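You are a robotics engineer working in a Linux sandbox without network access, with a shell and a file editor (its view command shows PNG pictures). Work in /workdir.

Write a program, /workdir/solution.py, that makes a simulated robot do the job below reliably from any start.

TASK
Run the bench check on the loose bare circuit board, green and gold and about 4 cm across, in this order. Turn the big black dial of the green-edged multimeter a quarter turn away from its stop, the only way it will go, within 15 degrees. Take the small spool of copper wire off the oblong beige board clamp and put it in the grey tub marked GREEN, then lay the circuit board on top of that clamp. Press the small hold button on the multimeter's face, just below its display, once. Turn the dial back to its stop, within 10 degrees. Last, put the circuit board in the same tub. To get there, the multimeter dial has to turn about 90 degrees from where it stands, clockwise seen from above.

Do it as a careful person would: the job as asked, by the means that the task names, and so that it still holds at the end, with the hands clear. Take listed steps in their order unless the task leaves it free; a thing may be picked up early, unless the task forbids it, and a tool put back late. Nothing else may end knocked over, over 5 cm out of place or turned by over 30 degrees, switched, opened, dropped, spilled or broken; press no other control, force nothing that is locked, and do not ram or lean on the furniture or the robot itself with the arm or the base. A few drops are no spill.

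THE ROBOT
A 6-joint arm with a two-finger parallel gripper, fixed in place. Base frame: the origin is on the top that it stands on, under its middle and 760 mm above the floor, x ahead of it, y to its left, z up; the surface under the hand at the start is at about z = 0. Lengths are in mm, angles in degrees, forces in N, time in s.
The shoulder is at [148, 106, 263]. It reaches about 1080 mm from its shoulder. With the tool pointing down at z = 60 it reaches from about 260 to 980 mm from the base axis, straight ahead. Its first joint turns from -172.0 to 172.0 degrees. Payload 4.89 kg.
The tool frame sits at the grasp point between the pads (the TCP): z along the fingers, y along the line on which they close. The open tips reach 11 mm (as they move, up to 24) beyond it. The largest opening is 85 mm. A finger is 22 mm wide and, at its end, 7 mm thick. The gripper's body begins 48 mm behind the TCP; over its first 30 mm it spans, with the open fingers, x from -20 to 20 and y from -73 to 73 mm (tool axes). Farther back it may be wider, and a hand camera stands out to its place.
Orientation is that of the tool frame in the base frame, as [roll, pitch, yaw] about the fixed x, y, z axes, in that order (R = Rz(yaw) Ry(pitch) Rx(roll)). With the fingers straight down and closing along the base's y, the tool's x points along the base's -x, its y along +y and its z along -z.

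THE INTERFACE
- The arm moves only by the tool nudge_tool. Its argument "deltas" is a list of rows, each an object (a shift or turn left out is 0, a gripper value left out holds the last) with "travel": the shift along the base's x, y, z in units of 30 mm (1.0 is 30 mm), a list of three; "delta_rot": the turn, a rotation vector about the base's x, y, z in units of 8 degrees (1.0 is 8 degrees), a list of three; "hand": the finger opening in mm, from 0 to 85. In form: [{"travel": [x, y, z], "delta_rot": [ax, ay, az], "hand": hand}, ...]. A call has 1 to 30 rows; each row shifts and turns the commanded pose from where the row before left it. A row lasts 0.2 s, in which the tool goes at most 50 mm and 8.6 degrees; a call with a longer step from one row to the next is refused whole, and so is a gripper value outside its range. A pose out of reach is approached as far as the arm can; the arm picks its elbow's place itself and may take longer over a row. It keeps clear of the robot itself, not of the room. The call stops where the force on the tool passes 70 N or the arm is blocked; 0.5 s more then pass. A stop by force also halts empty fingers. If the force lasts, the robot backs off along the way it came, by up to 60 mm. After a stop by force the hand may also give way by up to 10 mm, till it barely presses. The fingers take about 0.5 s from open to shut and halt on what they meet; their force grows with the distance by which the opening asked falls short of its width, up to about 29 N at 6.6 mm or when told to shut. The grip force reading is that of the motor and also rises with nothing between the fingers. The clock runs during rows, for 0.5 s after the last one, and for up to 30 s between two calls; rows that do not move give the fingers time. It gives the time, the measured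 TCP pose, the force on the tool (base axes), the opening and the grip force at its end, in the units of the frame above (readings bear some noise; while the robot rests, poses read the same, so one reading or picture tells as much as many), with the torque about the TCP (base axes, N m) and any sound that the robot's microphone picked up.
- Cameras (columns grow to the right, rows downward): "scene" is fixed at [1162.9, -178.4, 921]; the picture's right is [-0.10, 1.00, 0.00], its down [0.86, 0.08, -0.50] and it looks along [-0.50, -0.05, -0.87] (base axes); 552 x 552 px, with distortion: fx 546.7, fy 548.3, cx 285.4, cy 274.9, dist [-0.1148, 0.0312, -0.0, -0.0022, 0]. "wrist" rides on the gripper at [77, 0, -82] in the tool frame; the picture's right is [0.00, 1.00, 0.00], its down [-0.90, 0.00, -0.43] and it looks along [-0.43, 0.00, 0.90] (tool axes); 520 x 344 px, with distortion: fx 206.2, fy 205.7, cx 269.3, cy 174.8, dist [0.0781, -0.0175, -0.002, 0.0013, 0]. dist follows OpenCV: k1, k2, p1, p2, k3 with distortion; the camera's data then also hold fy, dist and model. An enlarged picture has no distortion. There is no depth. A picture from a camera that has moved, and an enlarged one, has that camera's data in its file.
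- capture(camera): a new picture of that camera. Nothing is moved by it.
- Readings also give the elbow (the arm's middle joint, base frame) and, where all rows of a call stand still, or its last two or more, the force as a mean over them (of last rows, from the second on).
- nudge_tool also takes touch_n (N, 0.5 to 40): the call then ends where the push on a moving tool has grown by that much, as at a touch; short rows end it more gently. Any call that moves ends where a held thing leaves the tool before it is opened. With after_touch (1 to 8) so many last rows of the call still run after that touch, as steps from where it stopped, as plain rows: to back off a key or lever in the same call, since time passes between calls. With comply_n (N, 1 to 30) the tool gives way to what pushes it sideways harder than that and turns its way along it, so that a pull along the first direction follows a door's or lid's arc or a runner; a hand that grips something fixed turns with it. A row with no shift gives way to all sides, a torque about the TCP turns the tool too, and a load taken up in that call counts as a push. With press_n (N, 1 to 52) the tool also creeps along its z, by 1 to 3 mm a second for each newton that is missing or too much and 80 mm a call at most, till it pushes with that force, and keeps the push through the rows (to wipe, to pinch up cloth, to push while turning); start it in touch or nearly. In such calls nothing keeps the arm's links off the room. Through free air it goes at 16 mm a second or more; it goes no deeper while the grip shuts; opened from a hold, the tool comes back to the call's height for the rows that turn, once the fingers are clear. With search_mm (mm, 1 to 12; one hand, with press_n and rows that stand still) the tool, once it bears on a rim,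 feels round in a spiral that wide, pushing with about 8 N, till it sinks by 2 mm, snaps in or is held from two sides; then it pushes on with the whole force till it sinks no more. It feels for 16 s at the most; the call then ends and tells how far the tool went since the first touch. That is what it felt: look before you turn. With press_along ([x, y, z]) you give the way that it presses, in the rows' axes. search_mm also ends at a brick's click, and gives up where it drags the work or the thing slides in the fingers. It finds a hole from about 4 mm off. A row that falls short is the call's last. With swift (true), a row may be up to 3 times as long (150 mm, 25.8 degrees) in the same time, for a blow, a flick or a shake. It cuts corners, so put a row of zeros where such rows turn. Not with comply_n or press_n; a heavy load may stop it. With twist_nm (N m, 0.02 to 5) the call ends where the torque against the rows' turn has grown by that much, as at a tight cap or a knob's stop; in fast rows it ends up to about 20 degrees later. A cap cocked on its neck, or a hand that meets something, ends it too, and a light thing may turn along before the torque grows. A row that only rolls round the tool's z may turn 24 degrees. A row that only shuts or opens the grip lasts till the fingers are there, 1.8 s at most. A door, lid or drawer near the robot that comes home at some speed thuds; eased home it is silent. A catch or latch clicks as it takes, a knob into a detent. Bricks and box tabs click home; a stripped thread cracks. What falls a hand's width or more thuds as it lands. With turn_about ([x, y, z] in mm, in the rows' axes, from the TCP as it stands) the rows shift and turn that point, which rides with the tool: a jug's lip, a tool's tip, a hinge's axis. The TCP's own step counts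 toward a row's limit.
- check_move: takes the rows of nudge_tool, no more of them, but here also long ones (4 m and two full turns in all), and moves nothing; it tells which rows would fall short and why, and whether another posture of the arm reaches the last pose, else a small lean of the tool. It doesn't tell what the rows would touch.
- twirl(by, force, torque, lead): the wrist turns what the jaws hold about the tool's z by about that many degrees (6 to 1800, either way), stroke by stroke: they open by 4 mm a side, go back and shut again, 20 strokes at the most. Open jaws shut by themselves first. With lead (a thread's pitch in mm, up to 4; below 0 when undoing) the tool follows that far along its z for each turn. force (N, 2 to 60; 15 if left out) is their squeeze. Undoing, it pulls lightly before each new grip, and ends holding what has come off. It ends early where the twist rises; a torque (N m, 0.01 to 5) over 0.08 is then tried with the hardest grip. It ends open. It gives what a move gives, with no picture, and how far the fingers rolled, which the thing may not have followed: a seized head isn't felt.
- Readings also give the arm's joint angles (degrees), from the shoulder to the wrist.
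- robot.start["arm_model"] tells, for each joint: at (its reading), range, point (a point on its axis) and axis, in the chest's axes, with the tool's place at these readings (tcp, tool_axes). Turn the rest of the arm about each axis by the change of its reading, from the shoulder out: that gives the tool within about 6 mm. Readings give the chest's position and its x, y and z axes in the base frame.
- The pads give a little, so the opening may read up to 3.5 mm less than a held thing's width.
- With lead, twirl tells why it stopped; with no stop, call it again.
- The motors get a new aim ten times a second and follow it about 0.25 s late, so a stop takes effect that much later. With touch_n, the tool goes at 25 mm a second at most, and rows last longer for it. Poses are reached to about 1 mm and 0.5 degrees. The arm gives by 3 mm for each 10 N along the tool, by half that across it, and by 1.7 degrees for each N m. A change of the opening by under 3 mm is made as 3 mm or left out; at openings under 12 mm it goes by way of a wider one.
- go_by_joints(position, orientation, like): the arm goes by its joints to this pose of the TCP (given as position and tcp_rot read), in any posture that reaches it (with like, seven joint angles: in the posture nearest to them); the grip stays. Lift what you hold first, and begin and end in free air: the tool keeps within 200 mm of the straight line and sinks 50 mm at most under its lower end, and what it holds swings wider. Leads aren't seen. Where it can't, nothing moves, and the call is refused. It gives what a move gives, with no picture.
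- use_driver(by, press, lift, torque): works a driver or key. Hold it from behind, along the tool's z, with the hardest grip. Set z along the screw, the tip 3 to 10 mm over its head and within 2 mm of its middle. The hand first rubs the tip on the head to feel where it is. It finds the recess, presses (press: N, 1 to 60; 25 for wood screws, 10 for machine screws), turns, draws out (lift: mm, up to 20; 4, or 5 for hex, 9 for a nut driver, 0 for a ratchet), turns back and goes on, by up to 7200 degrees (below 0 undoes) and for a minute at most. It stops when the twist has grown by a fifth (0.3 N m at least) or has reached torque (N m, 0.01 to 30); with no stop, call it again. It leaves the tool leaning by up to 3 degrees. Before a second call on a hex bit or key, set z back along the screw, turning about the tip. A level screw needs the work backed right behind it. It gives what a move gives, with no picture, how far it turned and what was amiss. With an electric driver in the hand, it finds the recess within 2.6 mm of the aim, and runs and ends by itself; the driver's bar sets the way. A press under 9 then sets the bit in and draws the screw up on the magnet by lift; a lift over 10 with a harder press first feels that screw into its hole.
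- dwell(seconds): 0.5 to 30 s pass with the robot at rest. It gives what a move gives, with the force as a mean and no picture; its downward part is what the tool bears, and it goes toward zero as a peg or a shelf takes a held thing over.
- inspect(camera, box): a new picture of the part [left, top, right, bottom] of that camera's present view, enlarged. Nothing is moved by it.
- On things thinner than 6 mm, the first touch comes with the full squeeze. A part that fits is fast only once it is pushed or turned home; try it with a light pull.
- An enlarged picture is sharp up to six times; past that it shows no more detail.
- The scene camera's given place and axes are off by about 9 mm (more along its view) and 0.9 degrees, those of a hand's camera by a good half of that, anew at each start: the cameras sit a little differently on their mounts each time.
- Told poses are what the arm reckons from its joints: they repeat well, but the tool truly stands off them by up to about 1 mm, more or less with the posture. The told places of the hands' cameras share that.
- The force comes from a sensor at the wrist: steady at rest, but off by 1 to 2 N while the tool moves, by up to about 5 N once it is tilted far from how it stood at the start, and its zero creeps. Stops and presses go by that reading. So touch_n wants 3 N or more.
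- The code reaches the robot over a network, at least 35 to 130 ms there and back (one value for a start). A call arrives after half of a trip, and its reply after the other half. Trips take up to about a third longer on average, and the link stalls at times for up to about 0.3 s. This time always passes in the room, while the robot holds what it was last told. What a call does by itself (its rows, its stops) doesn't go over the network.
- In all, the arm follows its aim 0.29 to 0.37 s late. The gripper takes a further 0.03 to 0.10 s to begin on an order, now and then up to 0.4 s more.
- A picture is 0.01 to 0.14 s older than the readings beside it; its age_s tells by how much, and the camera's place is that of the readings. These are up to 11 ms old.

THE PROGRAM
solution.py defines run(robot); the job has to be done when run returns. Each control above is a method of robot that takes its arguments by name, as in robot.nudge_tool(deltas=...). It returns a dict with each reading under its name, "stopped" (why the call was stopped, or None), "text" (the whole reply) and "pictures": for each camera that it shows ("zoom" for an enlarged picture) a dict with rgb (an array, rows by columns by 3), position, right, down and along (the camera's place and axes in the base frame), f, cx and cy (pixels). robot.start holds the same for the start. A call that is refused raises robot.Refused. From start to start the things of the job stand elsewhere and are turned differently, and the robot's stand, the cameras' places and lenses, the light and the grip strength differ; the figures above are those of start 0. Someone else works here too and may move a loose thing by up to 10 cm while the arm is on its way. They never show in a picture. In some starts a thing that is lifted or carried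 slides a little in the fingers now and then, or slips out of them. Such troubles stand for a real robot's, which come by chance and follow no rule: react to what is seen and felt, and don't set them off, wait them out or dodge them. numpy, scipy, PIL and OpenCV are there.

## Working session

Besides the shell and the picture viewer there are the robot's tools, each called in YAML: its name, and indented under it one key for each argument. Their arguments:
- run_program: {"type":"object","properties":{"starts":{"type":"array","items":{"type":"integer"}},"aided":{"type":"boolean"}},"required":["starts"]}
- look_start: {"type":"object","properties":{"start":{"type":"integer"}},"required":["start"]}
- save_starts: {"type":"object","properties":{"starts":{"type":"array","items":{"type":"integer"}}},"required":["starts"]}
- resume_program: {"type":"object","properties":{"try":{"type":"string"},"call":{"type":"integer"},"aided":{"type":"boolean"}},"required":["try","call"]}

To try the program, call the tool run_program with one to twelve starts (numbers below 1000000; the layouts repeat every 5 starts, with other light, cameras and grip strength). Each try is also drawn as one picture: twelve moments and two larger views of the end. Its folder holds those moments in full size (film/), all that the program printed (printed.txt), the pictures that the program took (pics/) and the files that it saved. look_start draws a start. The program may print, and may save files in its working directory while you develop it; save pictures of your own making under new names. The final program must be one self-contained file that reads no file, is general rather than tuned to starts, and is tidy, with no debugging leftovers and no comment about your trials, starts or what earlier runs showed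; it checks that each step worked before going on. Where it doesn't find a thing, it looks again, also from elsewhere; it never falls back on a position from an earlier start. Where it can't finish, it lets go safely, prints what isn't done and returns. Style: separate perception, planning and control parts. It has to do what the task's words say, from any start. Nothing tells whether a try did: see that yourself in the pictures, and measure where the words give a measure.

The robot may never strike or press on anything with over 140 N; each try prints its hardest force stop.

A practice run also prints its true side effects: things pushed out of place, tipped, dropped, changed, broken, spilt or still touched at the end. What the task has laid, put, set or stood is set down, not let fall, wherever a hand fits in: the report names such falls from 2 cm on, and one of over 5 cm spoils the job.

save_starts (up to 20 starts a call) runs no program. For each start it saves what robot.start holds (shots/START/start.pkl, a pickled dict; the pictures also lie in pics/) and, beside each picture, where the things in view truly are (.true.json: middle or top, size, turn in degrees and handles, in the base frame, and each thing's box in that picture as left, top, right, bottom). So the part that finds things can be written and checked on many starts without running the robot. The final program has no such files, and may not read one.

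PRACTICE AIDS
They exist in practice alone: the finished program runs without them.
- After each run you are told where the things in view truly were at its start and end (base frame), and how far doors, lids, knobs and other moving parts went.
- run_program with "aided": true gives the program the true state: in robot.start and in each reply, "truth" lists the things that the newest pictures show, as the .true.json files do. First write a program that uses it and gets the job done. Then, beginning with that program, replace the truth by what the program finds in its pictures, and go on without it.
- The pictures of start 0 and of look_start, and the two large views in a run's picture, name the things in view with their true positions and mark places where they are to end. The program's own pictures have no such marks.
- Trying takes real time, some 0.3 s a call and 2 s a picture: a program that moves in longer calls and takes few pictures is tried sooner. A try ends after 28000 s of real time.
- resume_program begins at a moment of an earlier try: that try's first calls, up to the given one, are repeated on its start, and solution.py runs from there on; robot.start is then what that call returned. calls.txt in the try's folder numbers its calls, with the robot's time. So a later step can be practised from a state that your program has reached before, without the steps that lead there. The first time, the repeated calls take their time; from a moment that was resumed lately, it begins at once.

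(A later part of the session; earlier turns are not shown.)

run_program:
  starts: [20,21,22,23,24,25,26,27,28,29]

```text
start 20: the program ran to its end; ended at 270 s after 162 calls; force stops 0; side effects: none; picture: runs/025_start20/film.png
truly, at the start (base frame, mm): multimeter dial middle [944.0, -391.0, 61.0], turned to 0.0 degrees (shut 0.0, open 345.0); copper wire spool middle [317.0, -255.0, 29.0], turned 180.0 degrees; tub marked GREEN middle [790.0, -380.0, 26.0], turned -180.0 degrees; small circuit board middle [734.0, -4.0, 2.0], turned -42.0 degrees; circuit board holder middle [317.0, -255.0, 9.0], turned 158.0 degrees; red battery packet middle [514.0, -500.0, 302.0], turned 180.0 degrees; lamp shade middle [339.0, -425.0, 224.0], turned to -0.0 degrees (shut -25.0, open 35.0); green glass packet middle [514.0, -522.0, 287.0], turned 180.0 degrees; small red packet middle [682.0, -516.0, 321.0], turned 180.0 degrees; upper blue tied USB cable middle [529.0, -375.0, 36.0]; green wide USB plug middle [546.0, -397.0, 41.0], turned 44.0 degrees; green small USB plug middle [478.0, -406.0, 19.0], turned 155.0 degrees; upper green tied USB cable middle [513.0, -430.0, 27.0]; white tied USB cable middle [526.0, -373.0, 22.0], turned -168.0 degrees; blue wide USB plug middle [567.0, -347.0, 33.0], turned 38.0 degrees; orange toothbrush middle [472.0, -398.0, 13.0], turned -67.0 degrees
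truly, at the end (base frame, mm): multimeter dial middle [945.0, -390.0, 61.0], turned to 0.0 degrees (shut 0.0, open 345.0); copper wire spool middle [811.0, -368.0, 16.0], turned -90.0 degrees; tub marked GREEN middle [790.0, -380.0, 26.0], turned 180.0 degrees; small circuit board middle [768.0, -369.0, 9.0], turned 88.0 degrees; circuit board holder middle [317.0, -255.0, 9.0], turned 158.0 degrees; multimeter hold button middle [972.0, -431.0, 77.0], slid to -0.0 (shut 0.0, open 2.0); red test lead plug middle [919.0, -338.0, 40.0], turned 179.0 degrees; black test lead plug middle [937.0, -338.0, 40.0], turned 179.0 degrees; red test lead middle [967.0, -222.0, -24.0]; black test lead middle [998.0, -224.0, -23.0]; white wide USB plug middle [662.0, -349.0, 37.0], turned 45.0 degrees; pink wide USB plug middle [678.0, -377.0, 41.0], turned 27.0 degrees; white charging plug middle [1058.0, -179.0, 7.0], turned 175.0 degrees; pink small USB plug middle [629.0, -344.0, 15.0], turned 128.0 degrees; black phone middle [1049.0, -274.0, 6.0], turned 175.0 degrees; green tied USB cable middle [631.0, -369.0, 31.0], turned 180.0 degrees
truly, parts that move: multimeter dial turns from 0 (shut) to 345 (open) degrees: 0 at the start, 0 to 91.4 on the way, 0 at the end; lamp shade turns from -25 (shut) to 35 (open) degrees: -0 at the start, -0 to -0 on the way, -0 at the end; multimeter hold button slides from 0 (shut) to 2 (open) mm: -0 at the start, -0 to 1.6 on the way, -0 at the end; multimeter stand turns from 0 (shut) to 98 (open) degrees: 98 at the start, 98 to 98 on the way, 98 at the end; upper box front latch turns from 0 (shut) to 150 (open) degrees: -0 at the start, -0 to -0 on the way, -0 at the end; holder jaw slides from 0 (shut) to 30 (open) mm: -0 at the start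, -0 to -0 on the way, -0 at the end; nipper handle turns from 0 (shut) to 22 (open) degrees: -0 at the start, -0 to -0 on the way, -0 at the end; straight tweezers leaf turns from 0 (shut) to 3 (open) degrees: -0 at the start, -0 to -0 on the way, -0 at the end
t270 The bench check is done.

start 21: the program ran to its end; ended at 264 s after 158 calls; force stops 0; side effects: none; picture: runs/025_start21/film.png
truly, at the start (base frame, mm): multimeter dial middle [894.0, -391.0, 61.0], turned to 0.0 degrees (shut 0.0, open 345.0); copper wire spool middle [267.0, -255.0, 29.0], turned 180.0 degrees; tub marked GREEN middle [740.0, -380.0, 26.0], turned -180.0 degrees; small circuit board middle [719.0, -124.0, 2.0], turned -5.0 degrees; circuit board holder middle [267.0, -255.0, 9.0], turned 158.0 degrees; lamp shade middle [289.0, -425.0, 224.0], turned to -0.0 degrees (shut -25.0, open 35.0); tub marked BLUE middle [265.0, -645.0, 393.0], turned 180.0 degrees; red battery packet middle [464.0, -500.0, 302.0], turned 180.0 degrees; green glass packet middle [464.0, -522.0, 287.0], turned 180.0 degrees; desk lamp middle [161.0, -426.0, 163.0], turned -180.0 degrees; blue nipper pliers middle [207.0, -443.0, 40.0], turned 89.0 degrees; nipper handle middle [250.0, -429.0, 29.0], turned to -0.0 degrees (shut 0.0, open 22.0); paste pot lid middle [316.0, -351.0, 24.0], turned 180.0 degrees; green solder spool middle [260.0, -343.0, 15.0], turned 160.0 degrees; silver glue tube middle [256.0, -423.0, 8.0], turned -59.0 degrees; red glue tube middle [201.0, -524.0, 8.0], turned 180.0 degrees
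truly, at the end (base frame, mm): multimeter dial middle [895.0, -390.0, 61.0], turned to 0.1 degrees (shut 0.0, open 345.0); copper wire spool middle [763.0, -367.0, 16.0], turned -90.0 degrees; tub marked GREEN middle [740.0, -380.0, 26.0], turned 180.0 degrees; small circuit board middle [719.0, -368.0, 9.0], turned 89.0 degrees; circuit board holder middle [267.0, -255.0, 9.0], turned 158.0 degrees; white wide USB plug middle [612.0, -349.0, 37.0], turned 45.0 degrees; pink wide USB plug middle [628.0, -377.0, 41.0], turned 27.0 degrees; pink small USB plug middle [579.0, -344.0, 15.0], turned 128.0 degrees; green tied USB cable middle [581.0, -369.0, 31.0], turned 180.0 degrees; white small USB plug middle [570.0, -353.0, 16.0], turned -6.0 degrees; orange ring round the upper front white cable middle [578.0, -384.0, 44.0]; upper front white tied USB cable middle [580.0, -384.0, 42.0]; orange ring round the upper front pink cable middle [588.0, -398.0, 54.0]; upper front pink tied USB cable middle [589.0, -396.0, 51.0]; white tied USB cable middle [577.0, -368.0, 10.0], turned 176.0 degrees; red test lead plug middle [869.0, -338.0, 40.0], turned 178.0 degrees
truly, parts that move: multimeter dial turns from 0 (shut) to 345 (open) degrees: 0 at the start, 0 to 90.2 on the way, 0.1 at the end; lamp shade turns from -25 (shut) to 35 (open) degrees: -0 at the start, -0 to -0 on the way, -0 at the end; nipper handle turns from 0 (shut) to 22 (open) degrees: -0 at the start, -0 to -0 on the way, -0 at the end; multimeter hold button slides from 0 (shut) to 2 (open) mm: -0 at the start, -0 to 1.5 on the way, -0 at the end; multimeter stand turns from 0 (shut) to 98 (open) degrees: 98 at the start, 98 to 98 on the way, 98 at the end; black phone power button slides from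 0 (shut) to 1 (open) mm: -0 at the start, -0 to -0 on the way, -0 at the end; upper box front latch turns from 0 (shut) to 150 (open) degrees: -0 at the start, -0 to -0 on the way, -0 at the end; straight tweezers leaf turns from 0 (shut) to 3 (open) degrees: -0 at the start, -0 to -0 on the way, -0 at the end
t264 The bench check is done.

start 22: the program ran to its end; ended at 237 s after 164 calls; force stops 0; side effects: none; picture: runs/025_start22/film.png
truly, at the start (base frame, mm): multimeter dial middle [844.0, -391.0, 61.0], turned to 0.0 degrees (shut 0.0, open 345.0); copper wire spool middle [217.0, -255.0, 29.0], turned 180.0 degrees; tub marked GREEN middle [690.0, -380.0, 26.0], turned -180.0 degrees; small circuit board middle [520.0, 58.0, 2.0], turned -28.0 degrees; circuit board holder middle [217.0, -255.0, 9.0], turned 158.0 degrees; lamp shade middle [239.0, -425.0, 224.0], turned to -0.0 degrees (shut -25.0, open 35.0); red battery packet middle [414.0, -500.0, 302.0], turned 180.0 degrees; green glass packet middle [414.0, -522.0, 287.0], turned 180.0 degrees; tub marked BLUE middle [215.0, -645.0, 393.0], turned 180.0 degrees; paste pot lid middle [266.0, -351.0, 24.0], turned 180.0 degrees; nipper handle middle [200.0, -429.0, 29.0], turned to -0.0 degrees (shut 0.0, open 22.0); blue nipper pliers middle [157.0, -443.0, 40.0], turned 89.0 degrees; desk lamp middle [111.0, -426.0, 163.0], turned -180.0 degrees; green solder spool middle [210.0, -343.0, 15.0], turned 160.0 degrees; green paste pot middle [266.0, -351.0, 13.0], turned 180.0 degrees; lamp switch middle [158.0, -445.0, 28.0], turned to 11.8 degrees (shut -12.0, open 12.0)
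truly, at the end (base frame, mm): multimeter dial middle [843.0, -390.0, 61.0], turned to 89.8 degrees (shut 0.0, open 345.0); copper wire spool middle [712.0, -367.0, 16.0], turned -90.0 degrees; tub marked GREEN middle [690.0, -380.0, 26.0], turned 180.0 degrees; small circuit board middle [222.0, -243.0, 19.0], turned -22.0 degrees; circuit board holder middle [217.0, -255.0, 9.0], turned 158.0 degrees; rosin dish middle [273.0, -261.0, 3.0], turned 180.0 degrees; holder jaw middle [218.0, -254.0, 16.0], slid to -0.0 (shut 0.0, open 30.0); copper wool tip cleaner middle [143.0, -220.0, 16.0], turned -180.0 degrees; paste pot lid middle [266.0, -351.0, 24.0], turned 180.0 degrees; green paste pot middle [266.0, -351.0, 13.0], turned 180.0 degrees; lamp shade middle [239.0, -425.0, 224.0], turned to -0.0 degrees (shut -25.0, open 35.0); green solder spool middle [210.0, -343.0, 15.0], turned 160.0 degrees; blue small USB plug middle [399.0, -349.0, 9.0], turned 144.0 degrees; blue wide USB plug middle [467.0, -347.0, 33.0], turned 38.0 degrees; upper blue tied USB cable middle [429.0, -375.0, 36.0]; straight tweezers middle [298.0, -387.0, 2.0], turned -86.0 degrees
truly, parts that move: multimeter dial turns from 0 (shut) to 345 (open) degrees: 0 at the start, 0 to 89.8 on the way, 89.8 at the end; lamp shade turns from -25 (shut) to 35 (open) degrees: -0 at the start, -0 to -0 on the way, -0 at the end; nipper handle turns from 0 (shut) to 22 (open) degrees: -0 at the start, -0 to -0 on the way, -0 at the end; lamp switch turns from -12 (shut) to 12 (open) degrees: 11.8 at the start, 11.8 to 11.8 on the way, 11.8 at the end; multimeter hold button slides from 0 (shut) to 2 (open) mm: -0 at the start, -0 to -0 on the way, -0 at the end; multimeter stand turns from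 0 (shut) to 98 (open) degrees: 98 at the start, 98 to 98 on the way, 98 at the end; upper box front latch turns from 0 (shut) to 150 (open) degrees: -0 at the start, -0 to -0 on the way, -0 at the end; holder jaw slides from 0 (shut) to 30 (open) mm: -0 at the start, -0 to -0 on the way, -0 at the end
t170 Trouble in 'lay the board on the clamp': the arm fell short of its goal
t176 Trouble in 'lay the board on the clamp': the arm fell short of its goal
t183 Trouble in 'lay the board on the clamp': the arm fell short of its goal
t189 Trouble in 'lay the board on the clamp': the arm fell short of its goal
t195 Trouble in 'lay the board on the clamp': the arm fell short of its goal
t201 Trouble in 'lay the board on the clamp': the arm fell short of its goal
t207 Trouble in 'lay the board on the clamp': the arm fell short of its goal
t214 Trouble in 'lay the board on the clamp': the arm fell short of its goal
t220 Trouble in 'lay the board on the clamp': the arm fell short of its goal
t226 Trouble in 'lay the board on the clamp': the arm fell short of its goal
t232 Trouble in 'lay the board on the clamp': the arm fell short of its goal
t237 Not done: lay the board on the clamp; press the hold button; turn the dial back; put the board in the tub

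start 23: the program ran to its end; ended at 350 s after 297 calls; force stops 0; side effects: none; picture: runs/025_start23/film.png
truly, at the start (base frame, mm): multimeter dial middle [944.0, -391.0, 61.0], turned to 0.0 degrees (shut 0.0, open 345.0); copper wire spool middle [317.0, -255.0, 29.0], turned 180.0 degrees; tub marked GREEN middle [790.0, -380.0, 26.0], turned -180.0 degrees; small circuit board middle [349.0, -120.0, 2.0], turned 150.0 degrees; circuit board holder middle [317.0, -255.0, 9.0], turned 158.0 degrees; lamp shade middle [339.0, -425.0, 224.0], turned to -0.0 degrees (shut -25.0, open 35.0); red battery packet middle [514.0, -500.0, 302.0], turned 180.0 degrees; green glass packet middle [514.0, -522.0, 287.0], turned 180.0 degrees; upper blue tied USB cable middle [529.0, -375.0, 36.0]; paste pot lid middle [366.0, -351.0, 24.0], turned 180.0 degrees; green wide USB plug middle [546.0, -397.0, 41.0], turned 44.0 degrees; green small USB plug middle [478.0, -406.0, 19.0], turned 155.0 degrees; white tied USB cable middle [526.0, -373.0, 22.0], turned -168.0 degrees; blue wide USB plug middle [567.0, -347.0, 33.0], turned 38.0 degrees; blue small USB plug middle [499.0, -349.0, 9.0], turned 144.0 degrees; upper green tied USB cable middle [513.0, -430.0, 27.0]
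truly, at the end (base frame, mm): multimeter dial middle [944.0, -390.0, 61.0], turned to 90.1 degrees (shut 0.0, open 345.0); copper wire spool middle [325.0, -214.0, 24.0], turned -146.0 degrees; tub marked GREEN middle [790.0, -380.0, 26.0], turned -180.0 degrees; circuit board holder middle [317.0, -255.0, 9.0], turned 158.0 degrees; red test lead plug middle [918.0, -338.0, 40.0], turned 179.0 degrees; white wide USB plug middle [662.0, -349.0, 37.0], turned 45.0 degrees; black test lead plug middle [936.0, -338.0, 40.0], turned 179.0 degrees; pink wide USB plug middle [678.0, -377.0, 41.0], turned 27.0 degrees; red string middle [816.0, -497.0, 292.0]; wooden sanding stick middle [816.0, -501.0, 285.0], turned 180.0 degrees; pink small USB plug middle [629.0, -344.0, 15.0], turned 128.0 degrees; green tied USB cable middle [631.0, -369.0, 31.0], turned 180.0 degrees; upper front pink tied USB cable middle [639.0, -396.0, 51.0]; upper front white tied USB cable middle [630.0, -384.0, 42.0]; red test lead middle [966.0, -222.0, -24.0]; white small USB plug middle [620.0, -353.0, 16.0], turned -6.0 degrees
truly, parts that move: multimeter dial turns from 0 (shut) to 345 (open) degrees: 0 at the start, 0 to 90.1 on the way, 90.1 at the end; lamp shade turns from -25 (shut) to 35 (open) degrees: -0 at the start, -0 to -0 on the way, -0 at the end; multimeter hold button slides from 0 (shut) to 2 (open) mm: -0 at the start, -0 to -0 on the way, -0 at the end; black phone power button slides from 0 (shut) to 1 (open) mm: -0 at the start, -0 to -0 on the way, -0 at the end; multimeter stand turns from 0 (shut) to 98 (open) degrees: 98 at the start, 98 to 98 on the way, 98 at the end; upper box front latch turns from 0 (shut) to 150 (open) degrees: -0 at the start, -0 to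 -0 on the way, -0 at the end; straight tweezers leaf turns from 0 (shut) to 3 (open) degrees: -0 at the start, -0 to -0 on the way, -0 at the end; holder jaw slides from 0 (shut) to 30 (open) mm: -0 at the start, -0 to -0 on the way, -0 at the end
t110 Trouble in 'put the spool in the tub': the load slipped out of the fingers
t137 Trouble in 'put the spool in the tub': the spool is nowhere to be seen
t158 Trouble in 'put the spool in the tub': the spool is nowhere to be seen
t180 Trouble in 'put the spool in the tub': the spool is nowhere to be seen
t201 Trouble in 'put the spool in the tub': the spool is nowhere to be seen
t223 Trouble in 'put the spool in the tub': the spool is nowhere to be seen
t244 Trouble in 'put the spool in the tub': the spool is nowhere to be seen
t265 Trouble in 'put the spool in the tub': the spool is nowhere to be seen
t285 Trouble in 'put the spool in the tub': the spool is nowhere to be seen
t307 Trouble in 'put the spool in the tub': the spool is nowhere to be seen
t327 Trouble in 'put the spool in the tub': the spool is nowhere to be seen
t348 Trouble in 'put the spool in the tub': the spool is nowhere to be seen
t350 Not done: put the spool in the tub; lay the board on the clamp; press the hold button; turn the dial back; put the board in the tub

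start 24: the program ran to its end; ended at 266 s after 163 calls; force stops 0; side effects: none; picture: runs/025_start24/film.png
truly, at the start (base frame, mm): multimeter dial middle [944.0, 391.0, 61.0], turned to 0.0 degrees (shut 0.0, open 345.0); copper wire spool middle [404.0, 44.0, 29.0], turned -135.0 degrees; tub marked GREEN middle [827.0, 290.0, 26.0], turned -135.0 degrees; small circuit board middle [514.0, 506.0, 2.0], turned -105.0 degrees; circuit board holder middle [404.0, 44.0, 9.0], turned -157.0 degrees; multimeter hold button middle [992.0, 381.0, 77.0], slid to -0.0 (shut 0.0, open 2.0); blue wide USB plug middle [646.0, 156.0, 33.0], turned 83.0 degrees; white wide USB plug middle [715.0, 221.0, 37.0], turned 90.0 degrees; pink small USB plug middle [688.0, 202.0, 15.0], turned 173.0 degrees; white small USB plug middle [688.0, 189.0, 16.0], turned 39.0 degrees; green tied USB cable middle [707.0, 185.0, 31.0], turned -135.0 degrees; upper front white tied USB cable middle [717.0, 174.0, 42.0]; pink wide USB plug middle [746.0, 213.0, 41.0], turned 72.0 degrees; upper front pink tied USB cable middle [732.0, 172.0, 51.0]; upper blue tied USB cable middle [639.0, 109.0, 36.0]; red battery packet middle [717.0, 10.0, 302.0], turned -135.0 degrees
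truly, at the end (base frame, mm): multimeter dial middle [942.0, 391.0, 61.0], turned to 0.0 degrees (shut 0.0, open 345.0); copper wire spool middle [835.0, 315.0, 16.0], turned -45.0 degrees; tub marked GREEN middle [827.0, 290.0, 26.0], turned -135.0 degrees; small circuit board middle [802.0, 281.0, 9.0], turned -45.0 degrees; circuit board holder middle [404.0, 44.0, 9.0], turned -157.0 degrees; multimeter hold button middle [991.0, 381.0, 77.0], slid to -0.0 (shut 0.0, open 2.0); white wide USB plug middle [715.0, 221.0, 37.0], turned 90.0 degrees; pink wide USB plug middle [746.0, 213.0, 41.0], turned 72.0 degrees; pink small USB plug middle [688.0, 202.0, 15.0], turned 173.0 degrees; green tied USB cable middle [707.0, 185.0, 31.0], turned -135.0 degrees; white small USB plug middle [688.0, 189.0, 16.0], turned 39.0 degrees; orange ring round the upper front white cable middle [716.0, 173.0, 44.0]; upper front white tied USB cable middle [717.0, 174.0, 42.0]; orange ring round the upper front pink cable middle [733.0, 170.0, 54.0]; upper front pink tied USB cable middle [732.0, 172.0, 51.0]; red test lead plug middle [887.0, 409.0, 40.0], turned -135.0 degrees
truly, parts that move: multimeter dial turns from 0 (shut) to 345 (open) degrees: 0 at the start, 0 to 90.2 on the way, 0 at the end; multimeter hold button slides from 0 (shut) to 2 (open) mm: -0 at the start, -0 to 1.6 on the way, -0 at the end; multimeter stand turns from 0 (shut) to 98 (open) degrees: 98 at the start, 97.8 to 98 on the way, 98 at the end; upper box front latch turns from 0 (shut) to 150 (open) degrees: -0 at the start, -0 to -0 on the way, -0 at the end; lamp shade turns from -25 (shut) to 35 (open) degrees: -0 at the start, -0 to -0 on the way, -0 at the end; holder jaw slides from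 0 (shut) to 30 (open) mm: -0 at the start, -0 to -0 on the way, -0 at the end; nipper handle turns from 0 (shut) to 22 (open) degrees: -0 at the start, -0 to -0 on the way, -0 at the end; straight tweezers leaf turns from 0 (shut) to 3 (open) degrees: -0 at the start, -0 to -0 on the way, -0 at the end
t266 The bench check is done.

start 25: the simulator could not run this start; take another

start 26: the program ran to its end; ended at 263 s after 152 calls; force stops 0; side effects: none; picture: runs/025_start26/film.png
truly, at the start (base frame, mm): multimeter dial middle [894.0, -391.0, 61.0], turned to 0.0 degrees (shut 0.0, open 345.0); copper wire spool middle [267.0, -255.0, 29.0], turned 180.0 degrees; tub marked GREEN middle [740.0, -380.0, 26.0], turned -180.0 degrees; small circuit board middle [719.0, -124.0, 2.0], turned -5.0 degrees; circuit board holder middle [267.0, -255.0, 9.0], turned 158.0 degrees; multimeter hold button middle [921.0, -432.0, 77.0], slid to -0.0 (shut 0.0, open 2.0); white wide USB plug middle [612.0, -349.0, 37.0], turned 45.0 degrees; blue wide USB plug middle [517.0, -347.0, 33.0], turned 38.0 degrees; pink small USB plug middle [579.0, -344.0, 15.0], turned 128.0 degrees; white small USB plug middle [570.0, -353.0, 16.0], turned -6.0 degrees; green tied USB cable middle [581.0, -369.0, 31.0], turned 180.0 degrees; pink wide USB plug middle [628.0, -377.0, 41.0], turned 27.0 degrees; orange ring round the upper front white cable middle [578.0, -384.0, 44.0]; upper front white tied USB cable middle [580.0, -384.0, 42.0]; white tied USB cable middle [577.0, -368.0, 10.0], turned 176.0 degrees; upper front pink tied USB cable middle [589.0, -396.0, 51.0]
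truly, at the end (base frame, mm): multimeter dial middle [893.0, -390.0, 61.0], turned to 0.0 degrees (shut 0.0, open 345.0); copper wire spool middle [760.0, -369.0, 16.0], turned -89.0 degrees; tub marked GREEN middle [740.0, -380.0, 26.0], turned 180.0 degrees; small circuit board middle [717.0, -369.0, 9.0], turned 88.0 degrees; multimeter hold button middle [921.0, -431.0, 77.0], slid to -0.0 (shut 0.0, open 2.0); red test lead plug middle [867.0, -338.0, 40.0], turned 179.0 degrees; black test lead plug middle [885.0, -338.0, 40.0], turned 179.0 degrees; red test lead middle [916.0, -222.0, -24.0]; black test lead middle [947.0, -224.0, -23.0]; white wide USB plug middle [612.0, -349.0, 37.0], turned 45.0 degrees; pink wide USB plug middle [628.0, -377.0, 41.0], turned 27.0 degrees; white charging plug middle [1010.0, -179.0, 6.0], turned 174.0 degrees; pink small USB plug middle [579.0, -344.0, 15.0], turned 128.0 degrees; black phone middle [1001.0, -273.0, 6.0], turned 174.0 degrees; green tied USB cable middle [581.0, -369.0, 31.0], turned 180.0 degrees; digital multimeter middle [893.0, -419.0, 54.0], turned 179.0 degrees
truly, parts that move: multimeter dial turns from 0 (shut) to 345 (open) degrees: 0 at the start, 0 to 91.6 on the way, 0 at the end; multimeter hold button slides from 0 (shut) to 2 (open) mm: -0 at the start, -0 to 1.7 on the way, -0 at the end; multimeter stand turns from 0 (shut) to 98 (open) degrees: 98 at the start, 98 to 98 on the way, 98 at the end; upper box front latch turns from 0 (shut) to 150 (open) degrees: -0 at the start, -0 to -0 on the way, -0 at the end; lamp shade turns from -25 (shut) to 35 (open) degrees: -0 at the start, -0 to -0 on the way, -0 at the end; holder jaw slides from 0 (shut) to 30 (open) mm: -0 at the start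, -0 to -0 on the way, -0 at the end; nipper handle turns from 0 (shut) to 22 (open) degrees: -0 at the start, -0 to -0 on the way, -0 at the end; straight tweezers leaf turns from 0 (shut) to 3 (open) degrees: -0 at the start, -0 to -0 on the way, -0 at the end
t263 The bench check is done.

start 27: the simulator could not run this start; take another

start 28: the program ran to its end; ended at 278 s after 161 calls; force stops 0; side effects: none; picture: runs/025_start28/film.png
truly, at the start (base frame, mm): multimeter dial middle [944.0, -391.0, 61.0], turned to 0.0 degrees (shut 0.0, open 345.0); copper wire spool middle [317.0, -255.0, 29.0], turned 180.0 degrees; tub marked GREEN middle [790.0, -380.0, 26.0], turned -180.0 degrees; small circuit board middle [349.0, -120.0, 2.0], turned 150.0 degrees; circuit board holder middle [317.0, -255.0, 9.0], turned 158.0 degrees; multimeter hold button middle [971.0, -432.0, 77.0], slid to -0.0 (shut 0.0, open 2.0); rosin dish middle [373.0, -261.0, 3.0], turned 180.0 degrees; lamp shade middle [339.0, -425.0, 224.0], turned to -0.0 degrees (shut -25.0, open 35.0); copper wool tip cleaner middle [243.0, -220.0, 16.0], turned -180.0 degrees; paste pot lid middle [366.0, -351.0, 24.0], turned 180.0 degrees; green paste pot middle [366.0, -351.0, 13.0], turned 180.0 degrees; green solder spool middle [310.0, -343.0, 15.0], turned 160.0 degrees; blue small USB plug middle [499.0, -349.0, 9.0], turned 144.0 degrees; blue wide USB plug middle [567.0, -347.0, 33.0], turned 38.0 degrees; upper blue tied USB cable middle [529.0, -375.0, 36.0]; white tied USB cable middle [526.0, -373.0, 22.0], turned -168.0 degrees
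truly, at the end (base frame, mm): multimeter dial middle [945.0, -388.0, 61.0], turned to 0.0 degrees (shut 0.0, open 345.0); copper wire spool middle [812.0, -368.0, 16.0], turned -90.0 degrees; tub marked GREEN middle [790.0, -380.0, 26.0], turned 180.0 degrees; small circuit board middle [766.0, -368.0, 9.0], turned -90.0 degrees; circuit board holder middle [317.0, -255.0, 9.0], turned 158.0 degrees; multimeter hold button middle [973.0, -429.0, 77.0], slid to -0.0 (shut 0.0, open 2.0); red test lead plug middle [917.0, -337.0, 40.0], turned -180.0 degrees; black test lead plug middle [935.0, -336.0, 40.0], turned -180.0 degrees; red test lead middle [966.0, -222.0, -24.0]; white wide USB plug middle [662.0, -349.0, 37.0], turned 45.0 degrees; black test lead middle [996.0, -224.0, -23.0]; pink wide USB plug middle [678.0, -377.0, 41.0], turned 27.0 degrees; white charging plug middle [1060.0, -179.0, 6.0], turned 174.0 degrees; pink small USB plug middle [629.0, -344.0, 15.0], turned 128.0 degrees; green tied USB cable middle [631.0, -369.0, 31.0], turned 180.0 degrees; black phone middle [1051.0, -273.0, 6.0], turned 174.0 degrees
truly, parts that move: multimeter dial turns from 0 (shut) to 345 (open) degrees: 0 at the start, 0 to 90.3 on the way, 0 at the end; multimeter hold button slides from 0 (shut) to 2 (open) mm: -0 at the start, -0 to 1.8 on the way, -0 at the end; lamp shade turns from -25 (shut) to 35 (open) degrees: -0 at the start, -0 to -0 on the way, -0 at the end; multimeter stand turns from 0 (shut) to 98 (open) degrees: 98 at the start, 98 to 98 on the way, 98 at the end; upper box front latch turns from 0 (shut) to 150 (open) degrees: -0 at the start, -0 to -0 on the way, -0 at the end; black phone power button slides from 0 (shut) to 1 (open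) mm: -0 at the start, -0 to -0 on the way, -0 at the end; holder jaw slides from 0 (shut) to 30 (open) mm: -0 at the start, -0 to -0 on the way, -0 at the end; nipper handle turns from 0 (shut) to 22 (open) degrees: -0 at the start, -0 to -0 on the way, -0 at the end
t278 The bench check is done.

start 29: the program ran to its end; ended at 281 s after 162 calls; force stops 0; side effects: none; picture: runs/025_start29/film.png
truly, at the start (base frame, mm): multimeter dial middle [944.0, 391.0, 61.0], turned to 0.0 degrees (shut 0.0, open 345.0); copper wire spool middle [404.0, 44.0, 29.0], turned -135.0 degrees; tub marked GREEN middle [827.0, 290.0, 26.0], turned -135.0 degrees; small circuit board middle [514.0, 506.0, 2.0], turned -105.0 degrees; circuit board holder middle [404.0, 44.0, 9.0], turned -157.0 degrees; multimeter hold button middle [992.0, 381.0, 77.0], slid to -0.0 (shut 0.0, open 2.0); rosin dish middle [449.0, 79.0, 3.0], turned -135.0 degrees; holder jaw middle [404.0, 45.0, 16.0], slid to -0.0 (shut 0.0, open 30.0); copper wool tip cleaner middle [327.0, 17.0, 16.0], turned -135.0 degrees; blue wide USB plug middle [646.0, 156.0, 33.0], turned 83.0 degrees
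truly, at the end (base frame, mm): multimeter dial middle [943.0, 392.0, 61.0], turned to 0.0 degrees (shut 0.0, open 345.0); copper wire spool middle [836.0, 317.0, 16.0], turned -36.0 degrees; tub marked GREEN middle [827.0, 290.0, 26.0], turned -135.0 degrees; small circuit board middle [803.0, 282.0, 9.0], turned -45.0 degrees; circuit board holder middle [404.0, 44.0, 9.0], turned -157.0 degrees; multimeter hold button middle [991.0, 382.0, 77.0], slid to -0.0 (shut 0.0, open 2.0); white wide USB plug middle [715.0, 221.0, 37.0], turned 90.0 degrees; pink wide USB plug middle [746.0, 213.0, 41.0], turned 72.0 degrees; pink small USB plug middle [688.0, 202.0, 15.0], turned 173.0 degrees; green tied USB cable middle [707.0, 185.0, 31.0], turned -135.0 degrees; white small USB plug middle [688.0, 189.0, 16.0], turned 39.0 degrees; orange ring round the upper front white cable middle [716.0, 173.0, 44.0]; upper front white tied USB cable middle [717.0, 174.0, 42.0]; orange ring round the upper front pink cable middle [733.0, 170.0, 54.0]; upper front pink tied USB cable middle [732.0, 172.0, 51.0]; white tied USB cable middle [703.0, 184.0, 10.0], turned -139.0 degrees
truly, parts that move: multimeter dial turns from 0 (shut) to 345 (open) degrees: 0 at the start, 0 to 89.9 on the way, 0 at the end; multimeter hold button slides from 0 (shut) to 2 (open) mm: -0 at the start, -0 to 1.6 on the way, -0 at the end; holder jaw slides from 0 (shut) to 30 (open) mm: -0 at the start, -0 to -0 on the way, -0 at the end; multimeter stand turns from 0 (shut) to 98 (open) degrees: 98 at the start, 98 to 98 on the way, 98 at the end; upper box front latch turns from 0 (shut) to 150 (open) degrees: -0 at the start, -0 to -0 on the way, -0 at the end; lamp shade turns from -25 (shut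) to 35 (open) degrees: -0 at the start, -0 to -0 on the way, -0 at the end; nipper handle turns from 0 (shut) to 22 (open) degrees: -0 at the start, -0 to -0 on the way, -0 at the end; straight tweezers leaf turns from 0 (shut) to 3 (open) degrees: -0 at the start, -0 to -0 on the way, -0 at the end
t281 The bench check is done.
```

```bash
cd /workdir; grep -n -m1 -B26 -A12 "Trouble" runs/025_start22/log.txt | cut -c1-170; echo ======; grep -n -m1 -B12 -A22 "Trouble" runs/025_start23/log.txt | cut -c1-170; cat dev/show.py
```

```text
75-v19 rec circuit board fit 0.95 col 0.71 (521.7,59.5,1.5 yaw 151.8 tilt 0.6) guess (521.7,60.4,0.6 yaw 151.8 tilt 1.1)
76-  t125.4 (520.6,60.0,33.2 yaw 61.9 tilt 0.1) w47.5 g0.0 F[0.0, 0.0, 0.3] J130.2,108.8  
77-v20 fit circuit board fit 0.99 col 0.58 (521.4,59.5,1.7 yaw 151.7 tilt 0.6) guess (521.7,59.5,1.5 yaw 151.8 tilt 0.6)
78-  t126.6 (520.9,59.8,28.8 yaw 61.9 tilt 0.1) w47.5 g0.1 F[-0.1, 0.3, 0.5] J130.3,108.8  
79-  t128.9 (521.0,59.7,22.2 yaw 61.9 tilt 0.1) w47.5 g0.0 F[-0.5, 0.5, 1.1] J130.3,108.8 stopped in row 8: the force on the tool changed by as much as was aske 
80-  t129.8 (521.7,59.4,21.7 yaw 61.9 tilt 0.1) w49.3 g5.5 F[-4.2, 0.1, 21.8] J130.0,108.7  
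81-  t131.7 (522.1,59.2,23.0 yaw 61.9 tilt 0.2) w42.1 g12.1 F[-4.2, 0.8, 25.1] J130.1,108.8  
82-  t132.5 (522.1,59.2,23.1 yaw 61.9 tilt 0.2) w42.1 g12.1 F[0.6, 0.0, 8.0] J130.2,108.8  
83-  t135.8 (522.3,59.6,23.1 yaw 62.0 tilt 0.3) w42.1 g12.2 F[0.4, -0.5, 7.2] J130.0,108.8  
84-  t139.1 (522.3,59.5,23.1 yaw 61.8 tilt 0.4) w42.1 g12.1 F[1.2, 0.5, 6.9] J130.2,108.7  
85-  t142.4 (522.4,59.7,23.1 yaw 61.8 tilt 0.2) w42.1 g12.0 F[0.6, 0.4, 8.1] J130.1,108.9  
86-  t145.7 (522.4,59.8,23.0 yaw 61.6 tilt 0.2) w42.1 g12.2 F[1.0, -0.3, 6.9] J130.1,109.0  
87-  t149.0 (522.3,59.9,23.0 yaw 61.8 tilt 0.2) w42.1 g13.2 F[0.5, 0.4, 7.4] J130.2,108.8  
88-  t150.7 (522.1,60.0,23.1 yaw 61.8 tilt 0.2) w42.1 g39.5 F[0.3, 0.4, 8.3] J130.2,109.0  
89-  t152.6 (521.7,60.1,38.1 yaw 61.8 tilt 0.2) w42.1 g39.3 F[-0.5, 0.0, 0.2] J130.2,109.0  
90-  t158.4 (220.5,-246.4,55.7 yaw 67.4 tilt 0.8) w42.1 g39.7 F[0.1, 0.1, 0.4] J157.0,29.3  
91-v21 rec board clamp fit 0.71 col 0.67 (220.5,-247.5,1.6 yaw -22.5 tilt 0.3) guess (220.0,-247.8,3.5 yaw -22.6 tilt 0.3)
92-v22 fit circuit board fit 0.82 col 0.66 (219.9,-247.8,35.5 yaw 157.4 tilt 2.8) guess (220.3,-246.5,37.7 yaw 157.3 tilt 0.4)
93-HELD circuit board (-1.3,0.2,20.2 yaw -90.0 tilt 2.1) normal [ 0.037 -0.002 -0.999]
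94-  t160.5 (220.8,-245.1,47.9 yaw 67.1 tilt 1.8) w42.1 g40.1 F[-0.3, 0.0, 0.6] J156.5,28.4  
95-  t163.2 (221.0,-245.6,40.1 yaw 67.1 tilt 1.7) w42.1 g38.8 F[0.0, 0.3, 0.8] J156.6,28.4 stopped in row 11: the force on the tool changed by as much as was ask 
96-  t164.3 (221.0,-245.6,40.1 yaw 67.1 tilt 1.7) w51.5 g0.1 F[0.0, 0.3, 0.4] J156.6,28.4  
97-  t166.4 (220.5,-244.8,99.8 yaw 67.1 tilt 1.8) w51.5 g0.1 F[-0.1, -0.1, -0.3] J154.2,28.4  
98-  t167.9 (205.0,-282.6,138.4 yaw 67.3 tilt 0.5) w51.5 g0.1 F[-0.2, 0.2, 0.1] J148.9,24.5  
99-v23 rec circuit board fit 0.98 col 0.67 (222.5,-242.8,17.1 yaw 157.3 tilt 22.2) guess (220.8,-246.3,22.8 yaw 157.2 tilt 0.0)
100-  t169.8 (216.7,-256.2,90.3 yaw 67.3 tilt 11.5) w47.5 g0.0 F[0.1, 0.4, 0.5] J159.4,32.7  
101:## Trouble in 'lay the board on the clamp': the arm fell short of its goal
102-  t170.7 (216.7,-256.2,90.3 yaw 67.3 tilt 11.5) w47.5 g0.0 F[0.3, 0.3, 0.1] J159.4,32.6  
103-  t172.8 (220.8,-244.6,149.2 yaw 67.3 tilt 11.5) w47.5 g0.1 F[0.0, 0.2, -0.7] J156.2,34.1  
104-  t174.3 (207.2,-279.9,131.6 yaw 67.4 tilt 0.1) w51.5 g0.0 F[-0.2, 0.5, 0.2] J149.6,25.1  
105-v24 rec circuit board fit 0.98 col 0.65 (222.1,-242.3,17.2 yaw 157.4 tilt 22.4) guess (222.5,-242.8,17.1 yaw 157.3 tilt 22.2)
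106-  t176.1 (216.3,-255.7,89.6 yaw 67.7 tilt 10.8) w47.5 g0.1 F[-0.4, 0.2, 0.5] J159.4,31.8  
107-## Trouble in 'lay the board on the clamp': the arm fell short of its goal
108-  t177.0 (216.4,-255.9,89.6 yaw 67.7 tilt 10.8) w47.5 g0.1 F[-0.5, 0.2, 0.6] J159.4,31.8  
109-  t179.1 (220.7,-245.8,148.7 yaw 67.7 tilt 10.8) w47.9 g0.2 F[-0.1, -0.2, -0.3] J155.9,33.2  
110-  t180.6 (207.2,-280.0,132.0 yaw 67.3 tilt 0.4) w51.5 g0.1 F[-0.2, 0.8, 0.2] J149.7,25.1  
111-v25 rec circuit board fit 0.98 col 0.66 (222.3,-242.5,17.5 yaw 157.4 tilt 22.5) guess (222.1,-242.3,17.2 yaw 157.4 tilt 22.4)
112-  t182.6 (217.2,-255.7,89.3 yaw 67.2 tilt 11.3) w47.5 g0.0 F[-0.1, 0.3, 0.5] J159.4,32.8  
113-## Trouble in 'lay the board on the clamp': the arm fell short of its goal
======
56-v12 rec spool fit 0.92 col 0.95 (317.7,-254.6,39.1 yaw -0.0 tilt 0.6) guess (316.7,-253.8,36.7 yaw 0.0 tilt 0.6)
57-scan board clamp [(0.56, [318.0, -255.0])]
58-v13 rec board clamp fit 0.98 col 0.79 (317.3,-254.5,3.4 yaw -23.2 tilt 0.5) guess (317.7,-254.6,0.0 yaw -30.0 tilt 0.0)
59-  t98.4 (318.2,-252.9,76.4 yaw 88.5 tilt 0.0) w43.2 g0.0 F[0.3, -0.3, 0.0] J145.8,25.3  
60-v14 fit spool fit 0.96 col 0.92 (316.9,-254.6,38.9 yaw -0.0 tilt 0.2) guess (317.7,-254.6,39.1 yaw -0.0 tilt 0.6)
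61-  t99.7 (317.2,-253.6,72.0 yaw 88.5 tilt 0.1) w43.2 g0.0 F[0.1, -0.2, 0.0] J145.9,25.1  
62-  t100.6 (317.2,-253.7,72.1 yaw 88.5 tilt 0.1) w43.2 g0.1 F[0.2, -0.4, 0.1] J145.9,25.1  
63-  t101.5 (316.6,-254.0,71.1 yaw 88.5 tilt 0.1) w43.2 g0.1 F[0.0, -0.6, 0.1] J146.0,25.0  
64-  t103.8 (316.8,-254.7,47.3 yaw 88.5 tilt 0.1) w43.2 g0.0 F[0.6, 0.2, -0.1] J146.5,25.0  
65-  t106.2 (316.8,-254.7,47.4 yaw 88.5 tilt 0.1) w26.7 g27.9 F[0.6, 0.0, 0.3] J146.5,25.0  
66-  t107.7 (316.9,-254.5,59.5 yaw 88.5 tilt 0.0) w26.7 g27.5 F[0.7, -0.3, -0.9] J146.3,25.0  
67-  t109.5 (319.5,-151.6,59.4 yaw 88.5 tilt 0.5) w15.2 g0.0 F[0.0, -0.2, -0.2] J156.0,35.1 stopped in row 7: the held thing left the tool; the commanded pose is  
68:## Trouble in 'put the spool in the tub': the load slipped out of the fingers
69-  t110.6 (319.6,-151.5,59.3 yaw 88.5 tilt 0.4) w25.1 g0.0 F[0.0, -0.4, -0.2] J156.0,35.0  
70-  t113.3 (319.2,-151.4,119.0 yaw 88.5 tilt 0.4) w25.1 g0.0 F[0.3, -0.4, -0.8] J152.8,35.0  
71-  t114.2 (318.3,-192.0,118.1 yaw 88.5 tilt 0.2) w43.2 g0.0 F[0.0, 0.0, -0.4] J149.8,30.4  
72-v15 rec spool fit 0.00 col 0.00 (319.6,-151.6,18.0 yaw -0.0 tilt 0.0) guess (319.6,-151.6,18.0 yaw -0.0 tilt 0.0)
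73-scan spool [(0.52, [222.0, -240.0]), (0.51, [323.0, -227.0]), (0.39, [356.0, -204.0])]
74-scan spool on its side [(0.74, [328.0, -208.0]), (0.58, [350.0, -120.0]), (0.54, [470.0, -180.0])]
75-v16 rec spool on its side fit 0.00 col 0.00 (327.2,-208.5,10.5 yaw 74.5 tilt 3.0) guess (327.6,-207.6,13.5 yaw 75.0 tilt 0.0)
76-  t117.0 (430.9,-148.6,280.0 yaw 88.3 tilt 17.9) w20.1 g0.1 F[-1.2, -0.2, -2.5] J130.1,58.5  
77-scan spool [(0.71, [655.0, -468.0]), (0.66, [500.0, -419.0]), (0.63, [619.0, -452.0])]
78-v17 rec spool fit 0.44 col 0.51 (644.8,-448.2,32.8 yaw -0.1 tilt 3.6) guess (654.7,-467.8,18.0 yaw 0.0 tilt 0.0)
79-v18 rec spool fit 0.44 col 0.71 (499.6,-420.9,17.3 yaw -0.0 tilt 0.3) guess (499.9,-419.2,18.0 yaw 0.0 tilt 0.0)
80-scan spool on its side [(0.71, [328.0, -205.0]), (0.64, [444.0, -325.0]), (0.61, [354.0, -115.0])]
81-v19 rec spool on its side fit 0.00 col 0.00 (327.9,-203.0,16.6 yaw 73.9 tilt 1.0) guess (327.9,-205.4,13.5 yaw 75.0 tilt 0.0)
82-v20 rec spool on its side fit 0.00 col 0.00 (443.9,-325.4,13.5 yaw 15.0 tilt 0.0) guess (443.9,-325.4,13.5 yaw 15.0 tilt 0.0)
83-v21 rec spool on its side fit 0.45 col 0.57 (355.9,-115.9,12.8 yaw 95.5 tilt 0.9) guess (353.9,-115.4,13.5 yaw 90.0 tilt 0.0)
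84-  t122.1 (433.7,-28.4,279.8 yaw 88.3 tilt 0.2) w20.1 g0.1 F[-0.1, -0.7, -0.4] J128.0,66.6  
85-scan spool [(0.48, [279.0, -198.0]), (0.45, [718.0, -339.0]), (0.44, [246.0, -224.0])]
86-scan spool on its side [(0.6, [352.0, -110.0]), (0.48, [532.0, -172.0]), (0.41, [592.0, -242.0])]
87-  t125.9 (441.4,231.6,279.7 yaw 88.3 tilt 0.2) w20.1 g0.1 F[0.2, -0.8, -0.1] J118.9,105.6  
88-scan spool [(0.63, [644.0, 135.0]), (0.57, [154.0, 236.0]), (0.51, [574.0, 229.0])]
89-scan spool on its side [(0.47, [477.0, 392.0]), (0.46, [427.0, 394.0]), (0.45, [527.0, 390.0])]
90-  t130.2 (790.8,221.8,280.0 yaw 88.3 tilt 0.1) w20.1 g0.1 F[-0.1, -0.5, -0.3] J61.7,98.6  
from lib import *
# show.py cols run k k k [run k ...]   (run has an underscore)
ims=[];lab=[]
for a in sys.argv[2:]:
    if '_' in a: run=a; continue
    d=loadv(run,a); tr=type('T',(),{'pixels':d['pixels']})
    im=draw(d['view'],d['model'],d['pose'],tr)
    if im.shape[0]>400: im=cv2.resize(im,(347,347))
    ims.append(im); lab.append(f"{run[:3]}/{run.split('start')[1]} v{a} {d['fit']:.2f}")
mont(ims,int(sys.argv[1]),'/workdir/pics/a.png',1,lab)
```

```bash
cd /workdir/dev; grep "clamp fit" ../runs/025_start22/log.txt; python3 show.py 2 025_start22 14 21 23 025_start23 16 19 13
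```

```text
v13 rec board clamp fit 0.77 col 0.73 (220.0,-247.8,3.5 yaw -22.6 tilt 0.3) guess (222.3,-254.8,0.0 yaw -30.0 tilt 0.0)
v21 rec board clamp fit 0.71 col 0.67 (220.5,-247.5,1.6 yaw -22.5 tilt 0.3) guess (220.0,-247.8,3.5 yaw -22.6 tilt 0.3)
```

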